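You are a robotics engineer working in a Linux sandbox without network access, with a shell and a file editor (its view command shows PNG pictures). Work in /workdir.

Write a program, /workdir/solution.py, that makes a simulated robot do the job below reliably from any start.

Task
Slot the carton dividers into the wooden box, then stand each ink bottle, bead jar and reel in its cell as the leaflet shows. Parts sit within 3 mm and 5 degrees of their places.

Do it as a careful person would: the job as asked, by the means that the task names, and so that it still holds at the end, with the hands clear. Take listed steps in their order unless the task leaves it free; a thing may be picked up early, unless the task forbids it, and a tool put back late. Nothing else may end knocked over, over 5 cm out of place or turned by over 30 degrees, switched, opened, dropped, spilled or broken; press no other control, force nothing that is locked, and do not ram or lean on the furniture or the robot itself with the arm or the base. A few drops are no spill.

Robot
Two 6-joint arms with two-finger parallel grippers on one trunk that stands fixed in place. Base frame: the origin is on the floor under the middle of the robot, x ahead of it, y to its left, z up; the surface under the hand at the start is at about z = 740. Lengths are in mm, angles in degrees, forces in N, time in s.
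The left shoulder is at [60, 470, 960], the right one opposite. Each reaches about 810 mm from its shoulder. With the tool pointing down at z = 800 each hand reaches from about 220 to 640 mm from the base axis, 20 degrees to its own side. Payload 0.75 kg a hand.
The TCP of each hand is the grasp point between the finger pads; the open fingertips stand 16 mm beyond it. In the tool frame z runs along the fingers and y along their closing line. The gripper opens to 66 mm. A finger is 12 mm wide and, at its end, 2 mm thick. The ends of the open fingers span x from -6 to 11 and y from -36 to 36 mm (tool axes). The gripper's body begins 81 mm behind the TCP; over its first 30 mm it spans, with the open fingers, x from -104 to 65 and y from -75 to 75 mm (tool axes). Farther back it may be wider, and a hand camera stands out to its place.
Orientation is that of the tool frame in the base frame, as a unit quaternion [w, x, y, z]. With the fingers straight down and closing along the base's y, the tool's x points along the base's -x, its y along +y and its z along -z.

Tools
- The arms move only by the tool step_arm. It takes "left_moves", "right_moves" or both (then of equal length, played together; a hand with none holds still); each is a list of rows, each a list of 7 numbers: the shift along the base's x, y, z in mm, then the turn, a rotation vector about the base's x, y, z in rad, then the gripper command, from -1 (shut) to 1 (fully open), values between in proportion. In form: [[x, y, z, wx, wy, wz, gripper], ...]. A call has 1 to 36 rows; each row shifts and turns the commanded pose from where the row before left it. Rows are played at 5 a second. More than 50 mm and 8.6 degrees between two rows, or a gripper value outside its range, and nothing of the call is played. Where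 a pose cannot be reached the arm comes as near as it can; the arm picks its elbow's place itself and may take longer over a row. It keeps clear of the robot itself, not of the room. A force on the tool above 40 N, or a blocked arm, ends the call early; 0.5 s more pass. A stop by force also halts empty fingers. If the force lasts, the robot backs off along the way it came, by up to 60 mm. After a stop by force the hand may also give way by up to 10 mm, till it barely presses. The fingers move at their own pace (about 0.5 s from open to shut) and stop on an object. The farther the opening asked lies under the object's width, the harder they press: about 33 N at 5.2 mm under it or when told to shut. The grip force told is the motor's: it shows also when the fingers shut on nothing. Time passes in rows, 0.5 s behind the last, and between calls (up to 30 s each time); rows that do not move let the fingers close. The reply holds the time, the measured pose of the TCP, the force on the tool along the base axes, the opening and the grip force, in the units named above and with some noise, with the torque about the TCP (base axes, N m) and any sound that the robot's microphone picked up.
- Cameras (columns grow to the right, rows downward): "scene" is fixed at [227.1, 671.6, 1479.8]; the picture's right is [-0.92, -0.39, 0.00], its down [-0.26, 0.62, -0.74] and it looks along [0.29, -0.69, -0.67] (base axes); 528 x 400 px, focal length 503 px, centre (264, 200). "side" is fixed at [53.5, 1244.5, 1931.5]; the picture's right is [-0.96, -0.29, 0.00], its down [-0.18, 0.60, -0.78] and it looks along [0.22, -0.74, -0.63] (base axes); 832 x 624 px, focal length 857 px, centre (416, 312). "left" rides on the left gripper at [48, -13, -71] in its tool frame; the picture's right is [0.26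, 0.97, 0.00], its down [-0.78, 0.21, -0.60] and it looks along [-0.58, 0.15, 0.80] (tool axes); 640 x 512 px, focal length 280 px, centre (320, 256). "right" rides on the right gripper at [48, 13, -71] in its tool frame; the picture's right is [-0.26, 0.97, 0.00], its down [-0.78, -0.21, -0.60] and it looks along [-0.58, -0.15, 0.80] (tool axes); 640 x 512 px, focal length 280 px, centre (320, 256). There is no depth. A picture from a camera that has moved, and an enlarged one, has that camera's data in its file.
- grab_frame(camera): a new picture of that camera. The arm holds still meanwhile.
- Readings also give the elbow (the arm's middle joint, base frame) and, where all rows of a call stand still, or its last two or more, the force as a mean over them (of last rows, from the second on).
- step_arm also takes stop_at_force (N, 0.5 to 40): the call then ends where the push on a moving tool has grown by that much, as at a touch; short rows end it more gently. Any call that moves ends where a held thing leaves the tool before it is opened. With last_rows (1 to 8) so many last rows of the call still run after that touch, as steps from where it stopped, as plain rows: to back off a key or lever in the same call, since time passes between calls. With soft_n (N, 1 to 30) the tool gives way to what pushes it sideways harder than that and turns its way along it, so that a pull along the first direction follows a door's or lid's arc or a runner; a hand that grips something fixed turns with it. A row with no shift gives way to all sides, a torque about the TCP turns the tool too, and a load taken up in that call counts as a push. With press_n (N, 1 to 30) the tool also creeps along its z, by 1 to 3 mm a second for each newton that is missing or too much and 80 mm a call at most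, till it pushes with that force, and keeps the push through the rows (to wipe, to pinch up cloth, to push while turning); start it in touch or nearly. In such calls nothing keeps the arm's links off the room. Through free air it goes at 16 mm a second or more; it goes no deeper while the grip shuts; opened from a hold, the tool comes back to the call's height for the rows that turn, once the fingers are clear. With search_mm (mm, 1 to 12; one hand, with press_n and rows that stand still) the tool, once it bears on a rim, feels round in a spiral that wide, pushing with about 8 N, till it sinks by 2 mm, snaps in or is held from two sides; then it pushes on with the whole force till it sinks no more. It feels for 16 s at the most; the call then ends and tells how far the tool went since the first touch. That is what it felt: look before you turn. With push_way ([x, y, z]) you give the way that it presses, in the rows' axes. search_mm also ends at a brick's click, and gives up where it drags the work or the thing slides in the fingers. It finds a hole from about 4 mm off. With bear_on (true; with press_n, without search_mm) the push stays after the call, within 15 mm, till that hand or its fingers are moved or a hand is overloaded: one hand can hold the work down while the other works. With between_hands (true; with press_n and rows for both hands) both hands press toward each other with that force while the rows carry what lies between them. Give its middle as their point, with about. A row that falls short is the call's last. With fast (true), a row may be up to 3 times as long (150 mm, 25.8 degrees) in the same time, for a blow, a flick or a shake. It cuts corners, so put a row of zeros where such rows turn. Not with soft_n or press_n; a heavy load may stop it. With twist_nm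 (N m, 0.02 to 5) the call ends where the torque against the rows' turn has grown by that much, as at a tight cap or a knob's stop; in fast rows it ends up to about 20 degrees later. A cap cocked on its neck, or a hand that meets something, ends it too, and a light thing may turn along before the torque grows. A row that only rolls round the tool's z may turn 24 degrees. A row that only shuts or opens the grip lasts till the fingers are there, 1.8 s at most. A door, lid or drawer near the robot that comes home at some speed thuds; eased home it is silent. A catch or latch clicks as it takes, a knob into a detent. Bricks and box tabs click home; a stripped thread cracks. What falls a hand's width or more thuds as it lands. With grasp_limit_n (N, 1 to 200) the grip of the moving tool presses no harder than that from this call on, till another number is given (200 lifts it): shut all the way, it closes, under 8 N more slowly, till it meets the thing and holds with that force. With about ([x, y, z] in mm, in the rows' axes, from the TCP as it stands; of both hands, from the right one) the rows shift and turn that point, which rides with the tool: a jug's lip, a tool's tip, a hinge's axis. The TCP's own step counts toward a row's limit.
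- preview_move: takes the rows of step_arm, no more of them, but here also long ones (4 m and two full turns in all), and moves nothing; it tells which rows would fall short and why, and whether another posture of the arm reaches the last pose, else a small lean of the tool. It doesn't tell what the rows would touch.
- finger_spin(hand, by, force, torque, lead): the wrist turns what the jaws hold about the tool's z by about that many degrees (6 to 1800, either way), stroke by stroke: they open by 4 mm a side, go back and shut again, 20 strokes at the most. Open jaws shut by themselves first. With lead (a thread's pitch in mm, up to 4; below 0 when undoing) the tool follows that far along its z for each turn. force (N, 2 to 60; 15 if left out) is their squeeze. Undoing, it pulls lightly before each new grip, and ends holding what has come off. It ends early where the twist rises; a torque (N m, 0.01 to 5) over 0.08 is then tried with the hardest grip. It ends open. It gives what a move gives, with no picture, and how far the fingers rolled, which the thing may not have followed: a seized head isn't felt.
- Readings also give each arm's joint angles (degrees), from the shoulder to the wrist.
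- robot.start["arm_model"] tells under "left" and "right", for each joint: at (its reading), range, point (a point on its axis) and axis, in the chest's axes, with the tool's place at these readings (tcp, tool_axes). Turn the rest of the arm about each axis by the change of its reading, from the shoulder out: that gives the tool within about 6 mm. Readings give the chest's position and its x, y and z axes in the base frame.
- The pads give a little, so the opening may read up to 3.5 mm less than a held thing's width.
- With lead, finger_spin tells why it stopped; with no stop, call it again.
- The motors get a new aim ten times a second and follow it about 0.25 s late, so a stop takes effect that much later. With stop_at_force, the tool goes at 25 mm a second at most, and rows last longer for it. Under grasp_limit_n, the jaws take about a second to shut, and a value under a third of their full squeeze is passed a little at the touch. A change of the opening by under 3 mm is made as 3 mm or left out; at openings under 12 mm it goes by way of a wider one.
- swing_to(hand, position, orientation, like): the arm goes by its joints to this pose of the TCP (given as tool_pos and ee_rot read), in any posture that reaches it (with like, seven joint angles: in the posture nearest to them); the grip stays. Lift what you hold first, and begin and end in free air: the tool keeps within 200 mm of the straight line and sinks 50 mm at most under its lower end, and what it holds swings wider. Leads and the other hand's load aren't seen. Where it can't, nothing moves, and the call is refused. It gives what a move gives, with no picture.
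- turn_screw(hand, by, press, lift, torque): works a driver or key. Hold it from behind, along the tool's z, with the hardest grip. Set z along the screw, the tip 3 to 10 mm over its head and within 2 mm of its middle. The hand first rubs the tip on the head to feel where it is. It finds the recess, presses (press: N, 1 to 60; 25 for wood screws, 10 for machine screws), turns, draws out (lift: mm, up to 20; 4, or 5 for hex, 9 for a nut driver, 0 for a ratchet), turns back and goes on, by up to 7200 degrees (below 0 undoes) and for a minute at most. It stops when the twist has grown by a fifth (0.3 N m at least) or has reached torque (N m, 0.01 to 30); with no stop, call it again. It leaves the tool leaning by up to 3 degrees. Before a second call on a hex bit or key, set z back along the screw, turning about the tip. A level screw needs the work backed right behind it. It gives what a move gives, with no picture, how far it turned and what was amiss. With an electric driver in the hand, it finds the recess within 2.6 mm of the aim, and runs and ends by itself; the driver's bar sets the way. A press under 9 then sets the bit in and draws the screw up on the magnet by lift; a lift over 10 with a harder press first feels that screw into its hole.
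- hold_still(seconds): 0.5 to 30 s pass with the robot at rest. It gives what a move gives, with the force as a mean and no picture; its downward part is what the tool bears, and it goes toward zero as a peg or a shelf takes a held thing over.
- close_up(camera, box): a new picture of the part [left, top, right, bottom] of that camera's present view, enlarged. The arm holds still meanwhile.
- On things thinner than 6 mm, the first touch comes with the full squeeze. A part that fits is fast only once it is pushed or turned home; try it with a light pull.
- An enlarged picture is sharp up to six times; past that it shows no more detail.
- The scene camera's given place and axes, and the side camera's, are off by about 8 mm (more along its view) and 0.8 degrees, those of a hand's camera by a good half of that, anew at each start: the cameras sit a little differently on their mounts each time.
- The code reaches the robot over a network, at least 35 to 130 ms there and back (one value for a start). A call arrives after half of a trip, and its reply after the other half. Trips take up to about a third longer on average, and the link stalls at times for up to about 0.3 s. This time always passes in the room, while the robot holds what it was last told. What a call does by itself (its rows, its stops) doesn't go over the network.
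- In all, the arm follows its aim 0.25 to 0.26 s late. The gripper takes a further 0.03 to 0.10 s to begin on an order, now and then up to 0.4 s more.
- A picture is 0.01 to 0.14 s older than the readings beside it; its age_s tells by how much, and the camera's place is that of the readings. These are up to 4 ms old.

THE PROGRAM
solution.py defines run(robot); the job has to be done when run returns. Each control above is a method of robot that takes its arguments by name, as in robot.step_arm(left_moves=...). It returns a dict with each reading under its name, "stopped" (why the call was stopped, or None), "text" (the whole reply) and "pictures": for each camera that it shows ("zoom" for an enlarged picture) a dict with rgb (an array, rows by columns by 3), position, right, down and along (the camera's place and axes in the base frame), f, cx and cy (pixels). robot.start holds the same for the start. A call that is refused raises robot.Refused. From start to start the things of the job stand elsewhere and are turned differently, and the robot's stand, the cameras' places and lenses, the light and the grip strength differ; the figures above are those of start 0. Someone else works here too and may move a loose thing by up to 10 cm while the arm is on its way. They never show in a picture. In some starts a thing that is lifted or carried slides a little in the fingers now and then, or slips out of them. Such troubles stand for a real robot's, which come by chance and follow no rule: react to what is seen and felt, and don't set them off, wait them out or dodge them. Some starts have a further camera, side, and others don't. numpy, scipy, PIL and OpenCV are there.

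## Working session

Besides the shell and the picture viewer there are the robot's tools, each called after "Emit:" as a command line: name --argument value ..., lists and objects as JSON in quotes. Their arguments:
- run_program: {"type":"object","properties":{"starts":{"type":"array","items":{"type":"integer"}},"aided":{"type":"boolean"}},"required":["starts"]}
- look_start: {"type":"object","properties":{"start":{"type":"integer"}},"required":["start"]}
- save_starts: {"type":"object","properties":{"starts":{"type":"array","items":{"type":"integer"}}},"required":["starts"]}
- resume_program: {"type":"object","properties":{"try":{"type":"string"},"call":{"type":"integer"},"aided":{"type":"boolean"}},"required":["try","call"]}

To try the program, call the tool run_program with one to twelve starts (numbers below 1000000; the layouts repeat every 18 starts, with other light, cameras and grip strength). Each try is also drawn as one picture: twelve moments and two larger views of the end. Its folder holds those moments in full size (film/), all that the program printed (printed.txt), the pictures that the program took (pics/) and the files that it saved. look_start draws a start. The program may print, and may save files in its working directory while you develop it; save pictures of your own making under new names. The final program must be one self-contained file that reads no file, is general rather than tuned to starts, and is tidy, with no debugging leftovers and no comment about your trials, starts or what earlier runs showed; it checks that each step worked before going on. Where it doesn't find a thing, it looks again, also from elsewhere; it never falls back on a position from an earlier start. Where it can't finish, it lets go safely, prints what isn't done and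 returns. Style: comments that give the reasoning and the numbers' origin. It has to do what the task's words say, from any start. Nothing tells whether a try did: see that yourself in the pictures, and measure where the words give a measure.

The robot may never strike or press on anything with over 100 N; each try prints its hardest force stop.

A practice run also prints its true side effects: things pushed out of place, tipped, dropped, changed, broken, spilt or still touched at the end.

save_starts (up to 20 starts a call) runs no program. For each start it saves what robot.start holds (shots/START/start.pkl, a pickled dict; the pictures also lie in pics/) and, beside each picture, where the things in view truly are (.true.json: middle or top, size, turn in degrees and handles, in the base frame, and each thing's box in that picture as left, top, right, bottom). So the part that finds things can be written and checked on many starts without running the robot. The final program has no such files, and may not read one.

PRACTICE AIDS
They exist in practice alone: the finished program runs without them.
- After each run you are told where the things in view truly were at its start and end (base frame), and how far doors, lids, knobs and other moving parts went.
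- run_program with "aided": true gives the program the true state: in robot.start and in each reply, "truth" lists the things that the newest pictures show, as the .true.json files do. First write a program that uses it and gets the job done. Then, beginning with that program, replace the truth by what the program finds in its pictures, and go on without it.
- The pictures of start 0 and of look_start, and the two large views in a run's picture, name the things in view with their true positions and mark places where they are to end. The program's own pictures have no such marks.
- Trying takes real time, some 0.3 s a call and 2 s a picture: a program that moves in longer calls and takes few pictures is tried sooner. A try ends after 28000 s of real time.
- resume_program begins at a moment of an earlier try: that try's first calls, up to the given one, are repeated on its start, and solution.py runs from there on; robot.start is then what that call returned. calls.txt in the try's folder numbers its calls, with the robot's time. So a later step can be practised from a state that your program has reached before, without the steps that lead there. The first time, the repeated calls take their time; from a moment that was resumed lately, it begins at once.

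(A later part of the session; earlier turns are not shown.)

```bash
cd /workdir; cat src/08_job* src/09_job*; cat exp/t12.py; cat src/00_dev.py
```

```text
# ---------------------------------------------------------------- putting the parts in

GOOD = 1.9      # of the 3 mm that are allowed, the rest is left for the error of measuring


class Placer(Hands):
    """The ways in which a hop ends. Each begins with the part in the hand."""

    def as_planned(self, hop):
        """Whether the part still sits in the fingers about as the plan has it."""
        hold, planned = hop.arm.hold, hop.grasp.tool
        return norm(hold.local(PAD) - planned(PAD)) < 4 and hold.R[:, 2] @ planned.R[2] > np.cos(6 * DEG)

    def hand_over(self, divider, hop):
        giver, taker = hop.arm, hop.arm.partner
        self.travel(giver, hop.end @ giver.hold.inv())
        self.watch(giver, divider.centre)
        if not self.inspect(giver):
            raise Failed("the divider can't be made out in the hand")
        if not self.as_planned(hop):
            return
        onward = plan_taking_over(self.scene, taker, divider, divider.pose, giver.pose)
        if not onward:
            raise Failed("the other hand can't get at the divider")
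        giver.gripped = giver.gripped @ divider.pose.inv() @ onward.start
        # The open fingers straddle the divider's plane, so within that plane they can't hit it.
        goal = onward.start @ onward.grasp.tool
        back = -divider.pose.R[:, 0] * np.sign(divider.pose.R[1, 0] * taker.sign)
        waiting = goal.shifted(70 * back + 35 * Z)
        if self.arms_gap(taker, self.route(taker, waiting)) < 15:
            self.park(taker)
        self.check(taker, taker.follow(self.route(taker, waiting), opening=40))
        self.look(taker)
        self.move(taker, goal.shifted(22 * Z))
        self.move(taker, goal, 6)
        self.look(giver)
        self.measure_hold(giver, [self.look(taker)])
        self.check(giver, None)
        self.check(taker, taker.set_grip(28, CARD + 2 * GAPE))
        self.grip(taker, divider, onward.grasp)
        self.let_go(giver)
        giver.set_grip(30)
        self.move(giver, giver.pose.shifted(30 * Z - 50 * back))
        self.park(giver)
        self.check(taker, None)

    def slot_in(self, divider, hop):
        """The grooves leave only 1 mm lengthwise. So one end goes in first, and is drawn up against its wall."""
        arm, box = hop.arm, self.scene.box
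        seat, corner = box.pose.inv() @ hop.end, -divider.half * X

        def tool(inward, over_rim, other_end_higher=0):
            R = rot_y(-other_end_higher / (2 * divider.half))
            return box.pose @ seat @ Pose(corner + [inward, 0, CARD_HEIGHT + over_rim] - R @ corner, R) @ arm.hold.inv()

        def heights():
            """Of the two ends over the floor."""
            if not self.inspect(arm):
                raise Failed("the divider can't be made out in the hand")
            ends = (box.pose @ seat).local(divider.pose([corner, -corner]))
            say("  ends", ends - [corner, -corner], arm.force)  #DEV
            return ends[:, 2]

        def lower(mm, *goals):
            self.check(arm, arm.through([tool(*goal) for goal in goals], mm))
            return heights()
        self.travel(arm, tool(0, 0))
        self.watch(arm, box.pose(seat.p + RIM * Z), hop.end.R[:, 1])
        heights()
        if not self.as_planned(hop):
            return
        for attempt in range(4):
            draw = -1.5 - attempt * 0.7
            lower(8, (1.5, 12, 16))
            self.move(arm, tool(1.5, 5, 16), 4)
            self.settle(arm, tool(1.5, 5, 16), limits(0.9, 2.5, 0.8, 0.4), arm.hold(corner / 2), 5)
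            if (lower(3, (1.5, -8, 16))[0] < CARD_HEIGHT - 3
                    and lower(2, (draw, -8, 16), (draw, -8, 8), (draw, -9, 0)).max() < CARD_HEIGHT - 3
                    and any(lower(3, (0, -CARD_HEIGHT + short)).max() < 4 for short in (1, -1))):
                break
            self.move(arm, arm.pose.shifted(Z * max(2, MAT_Z + RIM + 6 - divider.pose(divider.hull)[:, 2].min())), 4)
        else:
            raise Failed("the divider does not go into its grooves")
        if norm(box.pose.p - box.home.p) > 1.2:     # the loose box has been drawn along: bring it back by the divider
            self.check(arm, arm.through([box.home @ box.pose.inv() @ arm.pose], 1))
            heights()
        self.let_go(arm)
        divider.pose = box.pose @ seat
        self.rise(arm)
        views = [self.zoom(arm.partner, box), self.look(arm)]
        self.confirm(box, views, 1.2)
        self.measure_seat(divider, views)

    def measure_seat(self, divider, views):
        """The grooves leave a divider nothing but to stand too high, at one end or both."""
        def fitted(height):
            fit = fit_edges(lambda x, view: outline_at(divider, seat @ Pose(Z * height).nudged(x), view),
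                            [0.3, 0.3, 2, 0.01, 0.02, 0.002], views, (6, 3, 2), self.scene.in_sight(divider))
            return fit.share - 0.02 * height, fit.shown, seat @ Pose(Z * height).nudged(fit.x)
        seat = self.scene.box.pose @ divider.home
        share, shown, pose = max(map(fitted, (0, 2.5, 5)), key=lambda found: found[0])
        say("  seat", share, shown, seat.local(pose([-divider.half * X, divider.half * X])))  #DEV
        if share > 0.4:
            divider.pose = pose
        elif shown > 30:
            divider.lose()

    def carrying_to(self, hop, end, height):
        """The tool's pose for the item at that height over its end pose, as it now sits in the fingers."""
        planned, hold = (end @ hop.grasp.tool).R, hop.arm.hold
        R = rot(turn_between(planned @ hold.R[:, 2], end.R[:, 2])) @ planned
        return Pose(end.p + Z * height - R @ hold.p, R)

    def set_down(self, thing, hop):
        arm = hop.arm
        self.travel(arm, self.carrying_to(hop, hop.end, 0))
        self.measure_hold(arm, [self.look(arm)])
        if not self.as_planned(hop):
            return
        self.move(arm, self.carrying_to(hop, hop.end, 10), 10)
        self.measure_hold(arm, [self.look(arm)])
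        self.check(arm, arm.through([self.carrying_to(hop, hop.end, -1)], 3))
        self.let_go(arm)
        thing.pose = hop.end
        self.rise(arm)
        self.confirm(thing, [self.look(arm)])

    def stand_in_cell(self, item, hop):
        arm, box = hop.arm, self.scene.box

        def tool(height):
            return self.carrying_to(hop, Pose(box.pose(item.home.p), hop.end.R), height)
        self.travel(arm, tool(0))
        self.watch(arm, box.pose(60 * Z))
        self.inspect(arm)
        if not self.as_planned(hop):
            return
        self.move(arm, tool(CARD_HEIGHT + 9), 10)
        self.inspect(arm)
        if not self.as_planned(hop):
            return
        self.settle(arm, tool(CARD_HEIGHT + 9), limits(1.5, 4, 1.5), arm.hold.p, 4)
        self.check(arm, arm.through([tool(5)], 6))
        self.inspect(arm)
        if norm(item.pose.p - box.pose(item.home.p)) > 13:
            raise Failed(f"the {item.name} does not go into its cell")
        for last_try in (False, False, True):
            self.move(arm, tool(0.5), 2)
            self.settle(arm, tool(0.5), limits(0.6, 1.5, 1.2), arm.hold.p, 4)
            say("  down", arm.miss(tool(0), arm.hold.p) * [1, 1, 1, 57.3, 57.3, 57.3], arm.force)  #DEV
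            grasp = Grasp(Pose(box.pose(item.home.p), hop.end.R).inv() @ tool(0), arm.width)
            self.let_go(arm)
            item.pose = Pose(box.pose(item.home.p), hop.end.R)
            views = [self.zoom(arm.partner, item), self.look(arm)]
            self.confirm(box, views, 1.2)
            self.confirm(item, views, 1.5)
            say("  placed", box.pose.local(item.pose.p) - item.home.p)  #DEV
            if self.scene.error(item) < GOOD - 0.3 or last_try:
                break
            self.grip(arm, item, grasp)
            self.move(arm, tool(3), 2)
        self.rise(arm)


# ---------------------------------------------------------------- the job

class Job(Placer):

    # Where a hand looks on its side: x and y from the mat's middle, and how it is turned.
    TOUR = ((-80, 260, 0), (70, 300, -20), (-190, 300, 0), (-200, 150, -60), (-200, 30, -10), (0, 90, -10))

    def __init__(self, robot, scene):
        super().__init__(robot, scene)
        self.unfound, self.tours = [], 0
        # Far rows first and the middle before the sides: a leaning hand then passes over empty cells.
        self.order = sorted(scene.items, key=lambda item: (-item.home.p[0], abs(item.home.p[1])))

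    def know_hand(self, arm):
        """Measure where the camera sits on the hand, and what the opening reads with nothing in the fingers."""
        x, y, _ = self.TOUR[0]
        self.travel(arm, viewpoints(self.scene, arm, self.scene.mat([x, -arm.sign * y, 20]), 300)[0])
        arm.set_grip(0, 0, 0)
        arm.empty = arm.opening
        say("empty", arm.empty, arm.squeeze)  #DEV
        for opening in (24, 34, 16):
            pictures = []
            for step in (opening, OPEN):
                arm.set_grip(step)
                pictures.append(arm.picture())
            if arm.measure_mount(pictures):
                return

    def find_in(self, views):
        views = [view for view in views if view and view.located]
        if views:
            Finder(self.scene, views).all_lost()
        say("found; lost:", [t.name for t in self.scene.lost()])  #DEV

    def search(self):
        """Look for all that is missing: where it last was, then everywhere, from other angles each time."""
        scene = self.scene
        for thing in scene.lost():
            if thing.last_pose and not thing.pose:
                spot = np.r_[thing.last_pose(thing.middle)[:2], MAT_Z + 20]
                self.find_in([self.look_at(self.nearest(spot)[0], spot, 290, 10, turn) for turn in (20, -45)])
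        for _ in range(2):
            if scene.lost():
                views, (shift, swing) = [], ((0, 0), (50, -35), (-30, 30))[self.tours % 3]
                for arm in self.arms:
                    views += [self.look_at(arm, scene.mat([x + shift, -arm.sign * (y - shift), 20]), 290, 10, turn + swing)
                              for x, y, turn in self.TOUR]
                    self.park(arm)
                self.tours += 1
                self.find_in(views)
        self.unfound = scene.lost()
        scene.racks = scene.racks or [Rack(divider.pose) for divider in scene.dividers if divider.pose]

    def recover(self):
        """After a failed step: note what has left a hand, and get both hands up and clear."""
        for arm in self.arms:
            if arm.held and not self.has_it(arm):
                arm.held.lose()
                arm.held = None
        for arm in self.arms:
            if self.lowest(arm, arm.pose) < CRUISE - 10:
                self.rise(arm)

    def plan(self, part, direct):
        """The part to move next, and how. That is a neighbour if it stands in the way."""
        scene = self.scene
        if isinstance(part, Divider):
            return part, plan_divider(scene, self.arms, part)
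        hop = plan_item(scene, self.arms, part, direct)
        if hop is None and not any(arm.held for arm in self.arms):
            loose = [item for item in scene.items if item is not part and item.pose and scene.error(item) > IN_CELL]
            for neighbour in sorted(loose, key=lambda item: norm(item.centre - part.centre))[:4]:
                with scene.supposing({neighbour: None}):
                    helps = plan_item(scene, self.arms, part, direct)
                aside = helps and plan_item(scene, self.arms, neighbour, False)
                if aside:
                    return neighbour, aside
        return part, hop

    def carry_out(self, part, hop):
        say(part.name, hopstr(hop))  #DEV
        if hop.arm.held is not part:
            self.take(part, hop)
        if isinstance(part, Divider):
            (self.slot_in if hop.last else self.hand_over)(part, hop)
        else:
            (self.stand_in_cell if hop.last else self.set_down)(part, hop)

    def bring(self, part, direct=True):
        """Hop by hop to its place or, if not direct, to a resting place. After a mishap, look and plan anew."""
        scene, failures = self.scene, 0
        for _ in range(16):
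            try:
                self.recover()
                if set(scene.lost()) - set(self.unfound):
                    self.search()
                held = next((arm.held for arm in self.arms if arm.held), None)
                if not part.pose or not scene.box.pose or failures > 5 or (not held and scene.error(part) < GOOD):
                    break
                mover, hop = self.plan(held or part, direct and held in (None, part))
                if not hop:
                    print(f"No way to move the {mover.name} just now.")
                    break
                self.carry_out(mover, hop)
                if not direct and mover is part and not hop.arm.held:
                    break
            except (Failed, self.robot.Refused) as failure:
                print(f"While bringing the {part.name}: {failure}.")
                failures += 1
        self.empty_hands()

    def empty_hands(self):
        """Put down whatever is still held: an item on a free spot, a divider back in a rack."""
        for arm in self.arms * 3:
            try:
                self.recover()
                thing = arm.held
                if thing:
                    places = resting_places(self.scene, thing) if isinstance(thing, Item) else [
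                        Place(rack.pose) for rack in self.scene.racks if self.scene.distance(rack.pose([15 * Z]), thing)[0] > 3]
                    hops = [cheapest_hop(self.scene, [arm], thing, [Place(thing.pose), place]) for place in places]
                    if any(hops):
                        self.set_down(thing, min(hops, key=cost_of))
            except (Failed, self.robot.Refused) as failure:
                print(f"While emptying the {arm.hand} hand: {failure}.")

    def fetch_from_behind(self):
        """An item behind the box is reached low over it. Where earlier ones would bar that, it comes forward now."""
        scene = self.scene
        for n, item in enumerate(self.order):
            if n and item.pose and scene.box.pose and norm(item.centre - scene.box.centre) < 300:
                with scene.supposing({earlier: scene.box.pose @ earlier.home for earlier in self.order[:n]}):
                    in_turn = cost_of(plan_item(scene, self.arms, item))
                if in_turn > REGRASP:
                    with scene.supposing({earlier: None for earlier in self.order[:n]}):
                        early = cost_of(plan_item(scene, self.arms, item, False))
                    say("behind?", item.name, in_turn, early)  #DEV
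                    if early + 2 < in_turn:
                        self.bring(item, direct=False)

    def check_box(self):
        """Measure all that is in the box afresh, from above."""
        scene, views = self.scene, []
        for arm in self.arms:
            view = self.look_at(arm, scene.box.pose([0, -30 * arm.sign, 40]), 210, 12)
            if view and view.located:
                views.append(self.zoom(arm, scene.box))
            self.park(arm)
        if views:
            self.confirm(scene.box, views, 1.2)
            for part in scene.parts:
                if scene.error(part) < IN_CELL:
                    if isinstance(part, Divider):
                        self.measure_seat(part, views)
                    elif self.refit(part, views) is False:
                        part.lose()
        say("errors", np.array([scene.error(part) for part in scene.parts]), scene.mat.local(scene.box.pose.p), rotvec(scene.mat.R.T @ scene.box.pose.R) / DEG)  #DEV

    def undone(self):
        return [part for part in self.scene.dividers + self.order if self.scene.error(part) >= GOOD]

    def work(self):
        for arm in self.arms:
            self.know_hand(arm)
        for divider in self.scene.dividers:
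            self.bring(divider)
        self.fetch_from_behind()
        for _ in range(4):
            for part in self.undone():
                self.bring(part)
            self.unfound = []
            try:
                if self.scene.box.pose:
                    self.check_box()
            except Failed as failure:
                print(f"While checking the box: {failure}.")
            if not self.undone():
                return


def run(robot):
    robot = Spy(robot)  #DEV
    job = Job(robot, Scene(find_mat(View(robot.start["pictures"]["scene"]))[0]))
    try:
        job.work()
    except (Failed, robot.Refused) as failure:
        print(f"Stopping: {failure}.")
        job.empty_hands()
    except Abort:  #DEV
        print("ABORTED")  #DEV
    finally:  #DEV
        dump()  #DEV
    wrong = [part.name for part in job.undone() if job.scene.error(part) > 3]
    print(" " * 3000)  #DEV
    print("Not in place: " + ", ".join(wrong) + "." if wrong else "All parts are in place.")
from lib import *
import time
class Dry(Job):
    def recover(s): pass
    def search(s): s.unfound=s.scene.lost()
    def check_box(s): pass
    def know_hand(s,a): pass
    def carry_out(s,part,hop):
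        if isinstance(part,Item): O.append(part.name.split()[0]+':'+hopstr(hop).replace(' x0','').replace(' h17','').replace(' ',''))
        for a in s.arms: a.held=None
        part.pose=hop.end
        if isinstance(part,Divider) and not hop.last:
            t=hop.arm.partner; h=plan_taking_over(s.scene,t,part,hop.end,hop.end@hop.grasp.tool); part.pose=h.start
            t.held,t.width,t.gripped=part,2.,h.grasp.tool.inv()
FakeRobot.Refused=KeyError
import lib; lib.say=lambda *a: O.append('[%s %.1f %.1f]'%(a[1].split()[0],a[2],a[3]))
for s in map(int,sys.argv[1:]):
    S,A=full_scene(s); t0=time.time(); O=[]; J=Dry(FakeRobot(s),S); J.work()
    print(s,*O,'UNDONE',[p.name for p in J.undone() if p.pose],'%.0fs'%(time.time()-t0),flush=True)
import pickle, time  #DEV
LOG = []  #DEV
CLOCK = [0.0, 0]  #DEV
def note(kind, arm=None, **k):  #DEV
    if "reply" in k:  #DEV
        r = k.pop("reply"); CLOCK[0] = r.get("t", CLOCK[0]); odd = [l for l in r["text"].split("\n") if l and not l.startswith(("left_", "right_", "chest", "t:", "left joints", "right joints", "stops so far", "hardest press"))]  #DEV
        k.update(stopped=r["stopped"], text=odd); STOPS[0] += bool(r["stopped"])  #DEV
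        if odd: print("   !!", CLOCK, odd)  #DEV
        if CLOCK[0] > 1900 or STOPS[0] > 6: raise Abort()  #DEV
    if arm is not None:  #DEV
        P = arm.pose; k.update(hand=arm.hand, q=arm.q.copy(), aim=arm.aim_q.copy(), p=P.p, R=P.R, opening=arm.opening, squeeze=arm.squeeze, force=arm.force, trim=arm.trim.copy(), mount=(arm.mount.p, arm.mount.R))  #DEV
    LOG.append(dict(kind=kind, t=CLOCK[0], call=CLOCK[1], **k))  #DEV
def say(*a):  #DEV
    import numpy as np  #DEV
    print("%.0f/%d p%d" % (CLOCK[0], CLOCK[1], NPIC[0]), *[(str(np.round(v, 2).tolist()).replace(",", "") if isinstance(v, (np.ndarray, float, np.floating)) else v) for v in a])  #DEV
NPIC = [0]; STOPS = [0]  #DEV
class Abort(Exception): pass  #DEV
class Spy:  #DEV
    def __init__(s, robot): s.r = robot; s.start = robot.start; s.Refused = robot.Refused; s.truth = None  #DEV
    def __getattr__(s, n):  #DEV
        def f(**k):  #DEV
            CLOCK[1] += 1; r = getattr(s.r, n)(**k)  #DEV
            if n in ("grab_frame", "close_up"): NPIC[0] += 1  #DEV
            s.truth = r.get("truth") or s.truth  #DEV
            return r  #DEV
        return f  #DEV
def noteview(job, arm, v, **k):  #DEV
    S = job.scene; note("view", arm, n=NPIC[0], cam=(v.pose.p, v.pose.R), light=v.light, mat=(S.mat.p, S.mat.R), located=v.located, things=[t.pose and (t.pose.p, t.pose.R) for t in [S.box] + S.dividers + S.items], held=arm.held and arm.held.name, **k)  #DEV
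def hopstr(h):  #DEV
    if h is None: return "NONE"  #DEV
    t = h.grasp.tool; return "%s%d%s x%d h%d>%s(%.1f)" % (h.arm.hand[0].upper(), round(np.arccos(-t.R[2, 2]) / DEG), "f" if t.R[1, 1] < 0 else "", t(PAD)[0], t(PAD)[2], "" if h.last else "%d,%d%s" % (*h.end.p[:2], "" if h.end.R[2, 2] > .5 else "L"), h.cost)  #DEV
def dump(): pickle.dump(LOG, open("log.pkl", "wb"))  #DEV
```

```bash
cd /workdir; cat src/04_things* ; cat lib.py; cat pr.sh; cat build.py
```

```text
# ---------------------------------------------------------------- the things (sizes as measured in close-ups)

PITCH = 45.0                        # of the cells
FLOOR, RIM = 5.0, 27.0              # heights in the box, over the mat
BOX_OUTER, BOX_INNER = np.array([72.5, 95.0]), np.array([66.5, 89.0])
CARD, CARD_HEIGHT = 2.0, 22.0
IN_CELL = 8.0                       # as far as an item can be from the middle of its cell


def block_distance(points, middles, halves):
    d = np.abs(points[..., None, :] - middles) - halves
    return (norm(np.maximum(d, 0)) + np.minimum(d.max(-1), 0)).min(-1)


class Thing:
    """Something rigid, made of blocks. Its pose is None while nobody knows where it is."""

    def __init__(self, name, middles, halves):
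        self.name, self.colour, self.pose, self.last_pose = name, name, None, None
        self.home = None            # a part's place in the box's frame; for the box, where it was found
        self.middles, self.halves = np.array(middles, float), np.array(halves, float)
        self.hull = corners((self.middles - self.halves).min(0), (self.middles + self.halves).max(0))
        self.middle = self.hull.mean(0)
        self.size = norm(self.hull[0] - self.middle)

    @property
    def centre(self):
        return self.pose(self.middle)

    def lose(self):
        self.pose, self.last_pose = None, self.pose

    def distance(self, points):
        return block_distance(self.pose.local(points), self.middles, self.halves)

    def hides(self, eye, points):
        a = self.pose.local(points)[:, None]
        way = self.pose.local(eye) - a + 1e-9
        near, far = (self.middles - self.halves - 0.5 - a) / way, (self.middles + self.halves + 0.5 - a) / way
        return (np.minimum(near, far).max(-1).clip(0) < np.maximum(near, far).min(-1).clip(None, 1)).any(1)


class Box(Thing):
    """Origin on the mat under its middle, x away from the red wall."""

    def __init__(self):
        (x, y), (wide, long) = (BOX_OUTER + BOX_INNER) / 2, BOX_OUTER
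        super().__init__("box", [(0, 0, FLOOR / 2), (x, 0, RIM / 2), (-x, 0, RIM / 2), (0, y, RIM / 2), (0, -y, RIM / 2)],
                         [(wide, long, FLOOR / 2)] + [(3, long, RIM / 2)] * 2 + [(wide, 3, RIM / 2)] * 2)
        self.edges = along_lines([line for x, y in (BOX_OUTER, BOX_INNER) for s in (-1, 1)
                                  for line in (((s * x, -y, RIM), (s * x, y, RIM)), ((-x, s * y, RIM), (x, s * y, RIM)))], 4)

    def outline(self, eye):
        return *self.edges, np.ones(len(self.edges[0]), bool)


class Rack(Thing):
    """The small blocks between which a divider stands at first."""

    def __init__(self, pose):
        super().__init__("rack", [(-35, 0, 4), (35, 0, 4)], [(6.5, 8, 4)] * 2)
        self.pose = pose


class Gripper(Thing):
    """A shut hand, as something that the other hand has to keep clear of."""

    def __init__(self):
        blocks = np.r_[BODY, [[(-13, -16, -14), (14, 16, 15.4)], [(-24, -29, -62), (22, 29, -14)]]]
        super().__init__("hand", blocks.mean(1), np.ptp(blocks, axis=1) / 2)


class Divider(Thing):
    """Origin in the middle of its lower edge, x along it, z up."""

    PLAY = np.array([1.5, 0.4, 1.5, 0.01, 0.03, 0.006])     # how it may sit otherwise in the fingers than thought

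    def __init__(self, name, half, slots):
        super().__init__(name, [(0, 0, CARD_HEIGHT / 2)], [(half, CARD / 2, CARD_HEIGHT / 2)])
        self.half, self.slots = half, np.array(slots)
        self.skin = along_lines([((-half, 0, z), (half, 0, z)) for z in (0, CARD_HEIGHT)], 6)[0]
        lengthwise = [((-half, y, z), (half, y, z)) for y in (-1, 1) for z in (0, CARD_HEIGHT)]
        ends = [((x, y, 1), (x, y, CARD_HEIGHT - 1)) for x in (-half, half) for y in (-1, 1)]
        self.edges = [np.concatenate(part) for part in zip(along_lines(lengthwise, 4), along_lines(ends, 2))]

    def outline(self, eye, fine=True):
        """The edges of those faces that the eye sees."""
        points, ways = self.edges
        toward, out = eye - points, np.sign(points - self.middle)
        faces = toward * out > 0
        return points, ways, faces[:, 1] | np.where(ways[:, 0] > 0.5, faces[:, 2], faces[:, 0])


class Item(Thing):
    """A bottle, jar or reel. Origin in the middle of its foot, z up its axis."""

    PLAY = np.array([1.2, 0.5, 1.2, 0.012, 0.02, 0.012])
    # Drums as radius, bottom, top, and the rounding of their lower and upper edge (0: no edge to be seen).
    DRUMS = {"bottle": [(16.0, 0, 36.4, 1.6, 4.5), (10.3, 36.4, 58, 0, 1.9)],
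             "jar": [(17.0, 0, 47, 2.1, 2.1)],
             "reel": [(16.0, 0, 4, 1, 0), (15.0, 4, 48, 0, 0), (16.0, 48, 52, 0, 1.1)]}

    def __init__(self, colour, kind):
        self.kind, self.drums = kind, self.DRUMS[kind]
        self.radius, self.height = self.drums[0][0], self.drums[-1][2]
        super().__init__(f"{colour} {kind}", [(0, 0, self.height / 2)], [(self.radius, self.radius, self.height / 2)])
        self.colour = colour
        self.hull = self.skin = np.concatenate([ring(12) * r + Z * z for r, low, high, _, _ in self.drums for z in (low, high)])

    @property
    def stands(self):
        return self.pose.R[2, 2] > 0.9

    def distance(self, points):
        p = self.pose.local(points)
        d = np.array([np.stack([norm(p[..., :2]) - r, np.abs(p[..., 2] - (low + high) / 2) - (high - low) / 2], -1)
                      for r, low, high, _, _ in self.drums])
        return (norm(np.maximum(d, 0)) + np.minimum(d.max(-1), 0)).min(0)

    def hides(self, eye, points):
        way = unit(eye - points)
        nearest = ((self.centre - points) * way).sum(1)
        steps = np.clip(nearest[:, None] + np.arange(-24, 25, 4), 0, norm(eye - points)[:, None])
        return self.distance(points[:, None] + steps[..., None] * way[:, None]).min(1) < 1

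    def outline(self, eye, fine=True):
        """Where the lines of sight graze the drums' sides and rounded edges."""
        n = 32 if fine else 16
        off_axis, toward = np.hypot(eye[0], eye[1]), rot_z(np.arctan2(eye[1], eye[0]))
        out, parts = ring(n) @ toward.T, []
        for r, low, high, below, above in self.drums:
            for z, rounding, up in ((low, below, -1), (high, above, 1)):
                if rounding:
                    core = out * (r - rounding) + Z * (z - up * rounding)
                    outward, upward = ((eye - core) * out).sum(1), (eye[2] - core[:, 2]) * up
                    slope = np.arctan2(-outward * np.sign(upward), np.abs(upward))[:, None]
                    ends = np.pi / 2 if z in (0, self.height) else 0.6     # a shoulder goes on into the neck
                    parts.append((core + rounding * (out * np.cos(slope) + Z * up * np.sin(slope)),
                                  out @ rot_z(np.pi / 2).T, (slope[:, 0] > 0) & (slope[:, 0] < ends)))
            heights = np.arange(low + (8 if low else 3), high - 3, 100 / n)
            for side in (-1, 1):
                graze = toward @ rot_z(side * np.arccos(min(r / (off_axis + 1e-9), 1)))[:, 0]
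                parts.append((graze * r + np.outer(heights, Z), np.outer(heights > 0, Z), (heights > 0) & (off_axis > 1.5 * r)))
        return [np.concatenate(part) for part in zip(*parts)]


def ring(n):
    a = np.arange(n) * 2 * np.pi / n
    return np.stack([np.cos(a), np.sin(a), np.zeros(n)], 1)


def outline_at(thing, pose, view, *options):
    points, ways, facing = thing.outline(pose.local(view.pose.p), *options)
    return pose(points), ways @ pose.R.T, facing


# The leaflet's view from above: the far row first, each row from the left as seen from the red wall.
LEAFLET = [("bottle", ("red", "yellow", "green", "blue")),
           ("jar", ("pink", "teal", "purple", "orange")),
           ("reel", ("white", "brown", "grey", "black"))]


class Scene:
    """All that is on the table, as far as it is known."""

    def __init__(self, mat):
        self.mat, self.box, self.gripper = mat, Box(), Gripper()
        self.dividers, self.items, self.racks = [], [], []
        for x in (0.5, -0.5):
            self.dividers.append(Divider("long divider", 91.5, (-PITCH, 0, PITCH)))
            self.dividers[-1].home = Pose([x * PITCH, 0, FLOOR], rot_z(-np.pi / 2))
        for y in (-1, 0, 1):
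            self.dividers.append(Divider("short divider", 69.0, (-PITCH / 2, PITCH / 2)))
            self.dividers[-1].home = Pose([0, y * PITCH, FLOOR])
        for row, (kind, colours) in enumerate(LEAFLET):
            for column, colour in enumerate(colours):
                self.items.append(Item(colour, kind))
                self.items[-1].home = Pose([(1 - row) * PITCH, (1.5 - column) * PITCH, FLOOR])
        self.parts = self.dividers + self.items

    def things(self, *but):
        return [t for t in [self.box, self.gripper] + self.parts if t.pose is not None and t not in but]

    def lost(self):
        return [t for t in [self.box] + self.parts if t.pose is None]

    @contextmanager
    def supposing(self, poses):
        """For planning: these things have these poses meanwhile."""
        before = {thing: thing.pose for thing in poses}
        for thing in poses:
            thing.pose = poses[thing]
        try:
            yield
        finally:
            for thing in poses:
                thing.pose = before[thing]

    def in_box(self, points):
        return self.box.pose is not None and (np.abs(self.box.pose.local(points)[..., :2]) < BOX_INNER).all(-1)

    def move_box(self, pose):
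        """The box is loose, and what is in it goes along."""
        before = self.box.pose = self.box.pose or self.box.last_pose
        for part in self.parts:
            if self.error(part) < IN_CELL:
                part.pose = pose @ before.inv() @ part.pose
        self.box.pose = pose

    def error(self, part):
        """How far a part is from its place, in mm; infinite if it leans by more than 3 degrees."""
        if part.pose is None or self.box.pose is None:
            return np.inf
        seen = (self.box.pose @ part.home).inv() @ part.pose
        aligned = min(seen.R[2, 2], abs(seen.R[0, 0]) if isinstance(part, Divider) else 1)
        return norm(seen.p) if aligned > np.cos(3 * DEG) else np.inf

    def off_mat(self, points):
        return (np.abs(self.mat.local(points)[..., :2]) - MAT_HALF).max(-1)

    def ground(self, points):
        return np.where(self.off_mat(points) < 0, MAT_Z, TABLE_Z) + FLOOR * self.in_box(points)

    def in_sight(self, *but):
        def test(view, points):
            free, middle = np.ones(len(points), bool), points.mean(0)
            way, size = unit(view.pose.p - middle), norm(points - middle).max()
            for thing in self.things(*but):
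                if norm(np.cross(thing.centre - middle, way)) < thing.size + size:
                    free &= ~thing.hides(view.pose.p, points)
            return free
        return test

    def distance(self, points, *but, most=30.0):
        """How near each point comes to a thing."""
        d = np.full(len(points), most)
        for thing in self.things(*but) + self.racks:
            near = norm(points - thing.centre) < thing.size + most
            if near.any():
                d[near] = np.minimum(d[near], thing.distance(points[near]))
        return d

    def over_ground(self, points):
        """How near each point comes to the table or the mat."""
        beside, over = self.off_mat(points), points[..., 2] - MAT_Z
        return np.minimum(np.hypot(beside.clip(0), over.clip(0)) + np.maximum(beside, over).clip(None, 0),
                          points[..., 2] - TABLE_Z)


import sys,glob; sys.path.insert(0,'/workdir')
from dev import *
for _f in sorted(glob.glob('/workdir/src/[0-9]*.py')): exec(compile(open(_f).read(),_f,'exec'))
OFF={0:0,1:50,2:100,3:0,4:0,5:-50,6:0,7:0,8:0,9:0,10:100,11:-50,12:0,13:100,14:50,15:0,16:-100,17:0}
def true_mat(s): return Pose([544.7,-15.25+OFF[s%18],749.])
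def draw(view,pts,col=(0,255,0),im=None,k=2):
    if im is None: im=cv2.resize(view.rgb,None,fx=k,fy=k,interpolation=cv2.INTER_CUBIC)
    for u in view.px(pts):
        if np.abs(u).max()<1e4: cv2.circle(im,tuple(np.round(((u+.5)*k-.5)*16).astype(int).tolist()),12,col,-1,cv2.LINE_AA,4)
    return im
def vrect(v,*a): return rect(v.rgb,v.pose.p,v.pose.R,v.f,*(v.centre+.5),*a)
def loadlog(run): return pickle.load(open(run+'/log.pkl','rb'))
def picfiles(run): return [f for f in sorted(glob.glob(f'{run}/pics/*.png'),key=lambda f:int(f.split('/')[-1].split('_')[0])) if '/000_' not in f]
def loadview(run,n,L=None,true=False):
    l=[l for l in (L or loadlog(run)) if l['kind']=='view' and l['n']==n][0]
    v=View(loadpic(picfiles(run)[n-1])); v.pose=Pose(*l['mount']); v.opening=l['opening']; Arm.hide_fingers(v,v)
    v.pose=Pose(*l['cam']); v.light=l['light']; v.located=l['located']; v.l=l; v.mat=Pose(*l['mat'])
    if true: T=true_mat(int(run.split('start')[-1])); v.pose=T@v.mat.inv()@v.pose; v.mat=T
    return v
def last(s): return sorted(glob.glob(f'runs/*_start{s}'))[-1]
def truth0(s):
    T={}
    for f in glob.glob(f'shots/{s%18}/pics/*.true.json')+glob.glob(f'shots/{s%18}/*.true.json'):
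        j=json.load(open(f)); j=j if isinstance(j,list) else j['things']
        for t in j:
            if 'divider' not in t['name']: T[t['name'].split()[0]]=t
    B={17:(323,-245,766),1:(345,-257,766),2:(398.7,-204.4,775),3:(377,-373,766),11:(337.5,-307.4,766),13:(348,-185,756),14:(352,-298,756),16:(285,-391,766),4:(440,-237,775),6:(461,-353,775)}
    if s%18 in B: c=B[s%18]; T['black']=dict(centre=np.array(c,float),tilt=90*(c[2]==756),yaw=90)
    return T
def allviews(run,true=True,zoom=False):
    L=loadlog(run); return [loadview(run,l['n'],L,true) for l in L if l['kind']=='view' and (zoom or not l.get('zoom'))]
def true_scene(s):
    S=Scene(true_mat(s)); T=truth0(s)
    for it in S.items:
        if it.colour in T:
            t=T[it.colour]; R=np.eye(3) if t['tilt']<30 else rot_z(t['yaw']*DEG+np.pi/2)@rot_y(np.pi/2)
            if R[2,2]<.5 and R[:,2]@((t['centre']-S.mat.p)*[1,1,0])<0: R=rot_z(np.pi)@R
            it.pose=Pose(t['centre']-R@it.middle,R)
    return S
SURV=[17,19,20,21,22,24,29,31,32,34]
class FakeRobot:
    def __init__(s,n): s.start=pickle.load(open(f'shots/{n%18}/start.pkl','rb'))
def full_scene(s):
    S=true_scene(s); S.box.pose=Pose([525,-15+OFF[s%18],749])
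    for d,x in zip(S.dividers,(565,605,445,485,525)): d.pose=Pose([x,245+OFF[s%18],749],rot_z(-np.pi/2)); S.racks.append(Rack(d.pose))
    return S,Hands(FakeRobot(s),S).arms
def scene_of(v):
    S=Scene(v.mat)
    for t,p in zip([S.box]+S.dividers+S.items,v.l['things']): t.pose=p and Pose(*p)
    return S
def overlay(run,ns,cols=2,w=900,names=None,crop=None):
    from mont import mont
    L=loadlog(run); ims=[]
    for n in ns:
        v=loadview(run,n,L); S=scene_of(v); im=None
        for t in S.things():
            if names is None or any(k in t.name for k in names):
                p,_,f=outline_at(t,t.pose,v); f=f&S.in_sight(t)(v,p)&v.shows(v.px(p)); im=draw(v,p[f],im=im,k=3)
        if im is None: im=draw(v,np.zeros((0,3)),k=3)
        if crop: im=np.ascontiguousarray(im[crop[1]*3:crop[3]*3,crop[0]*3:crop[2]*3])
        cv2.putText(im,'%d %s %s'%(n,v.l['hand'],v.l.get('by')),(5,40),0,1.3,(255,255,0),2); ims.append(im)
    mont('pics/m.png',ims,cols,w)
def plays(run,t0,t1):
    np.set_printoptions(precision=1,suppress=True,linewidth=220)
    for l in loadlog(run):
        if l['kind']=='play' and t0<l['t']<t1: print('%.0f'%l['t'],l['hand'][0],l['rows'],Pose(l['p'],l['R'])(PAD),'o',l['opening'],'F',l['force'].round(),'q',(l['q']/DEG).round(),'off',(l['q']-l['aim'])/DEG,'trim',l['trim'][:3]/DEG)
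cat $1/printed.txt | grep -v '^ *$' | sed 's/\([0-9]\.[0-9][0-9]\)[0-9]\{8,\}/\1/g; s/ \[["'"'"']stopped.*//' | cut -c1-190
import sys,glob
final='--final' in sys.argv; extra=[a for a in sys.argv[1:] if a!='--final']
F=sorted(glob.glob('/workdir/src/[0-9]*.py')); F=[F[1],F[0]]+F[2:]+extra
t=''.join(open(f).read() for f in F)
if final: t=''.join(l for l in t.splitlines(True) if not l.rstrip().endswith('#DEV')).rstrip()+'\n'
compile(t,'s','exec'); open('/workdir/solution.py','w').write(t); print(len(t.splitlines()),'lines')
```

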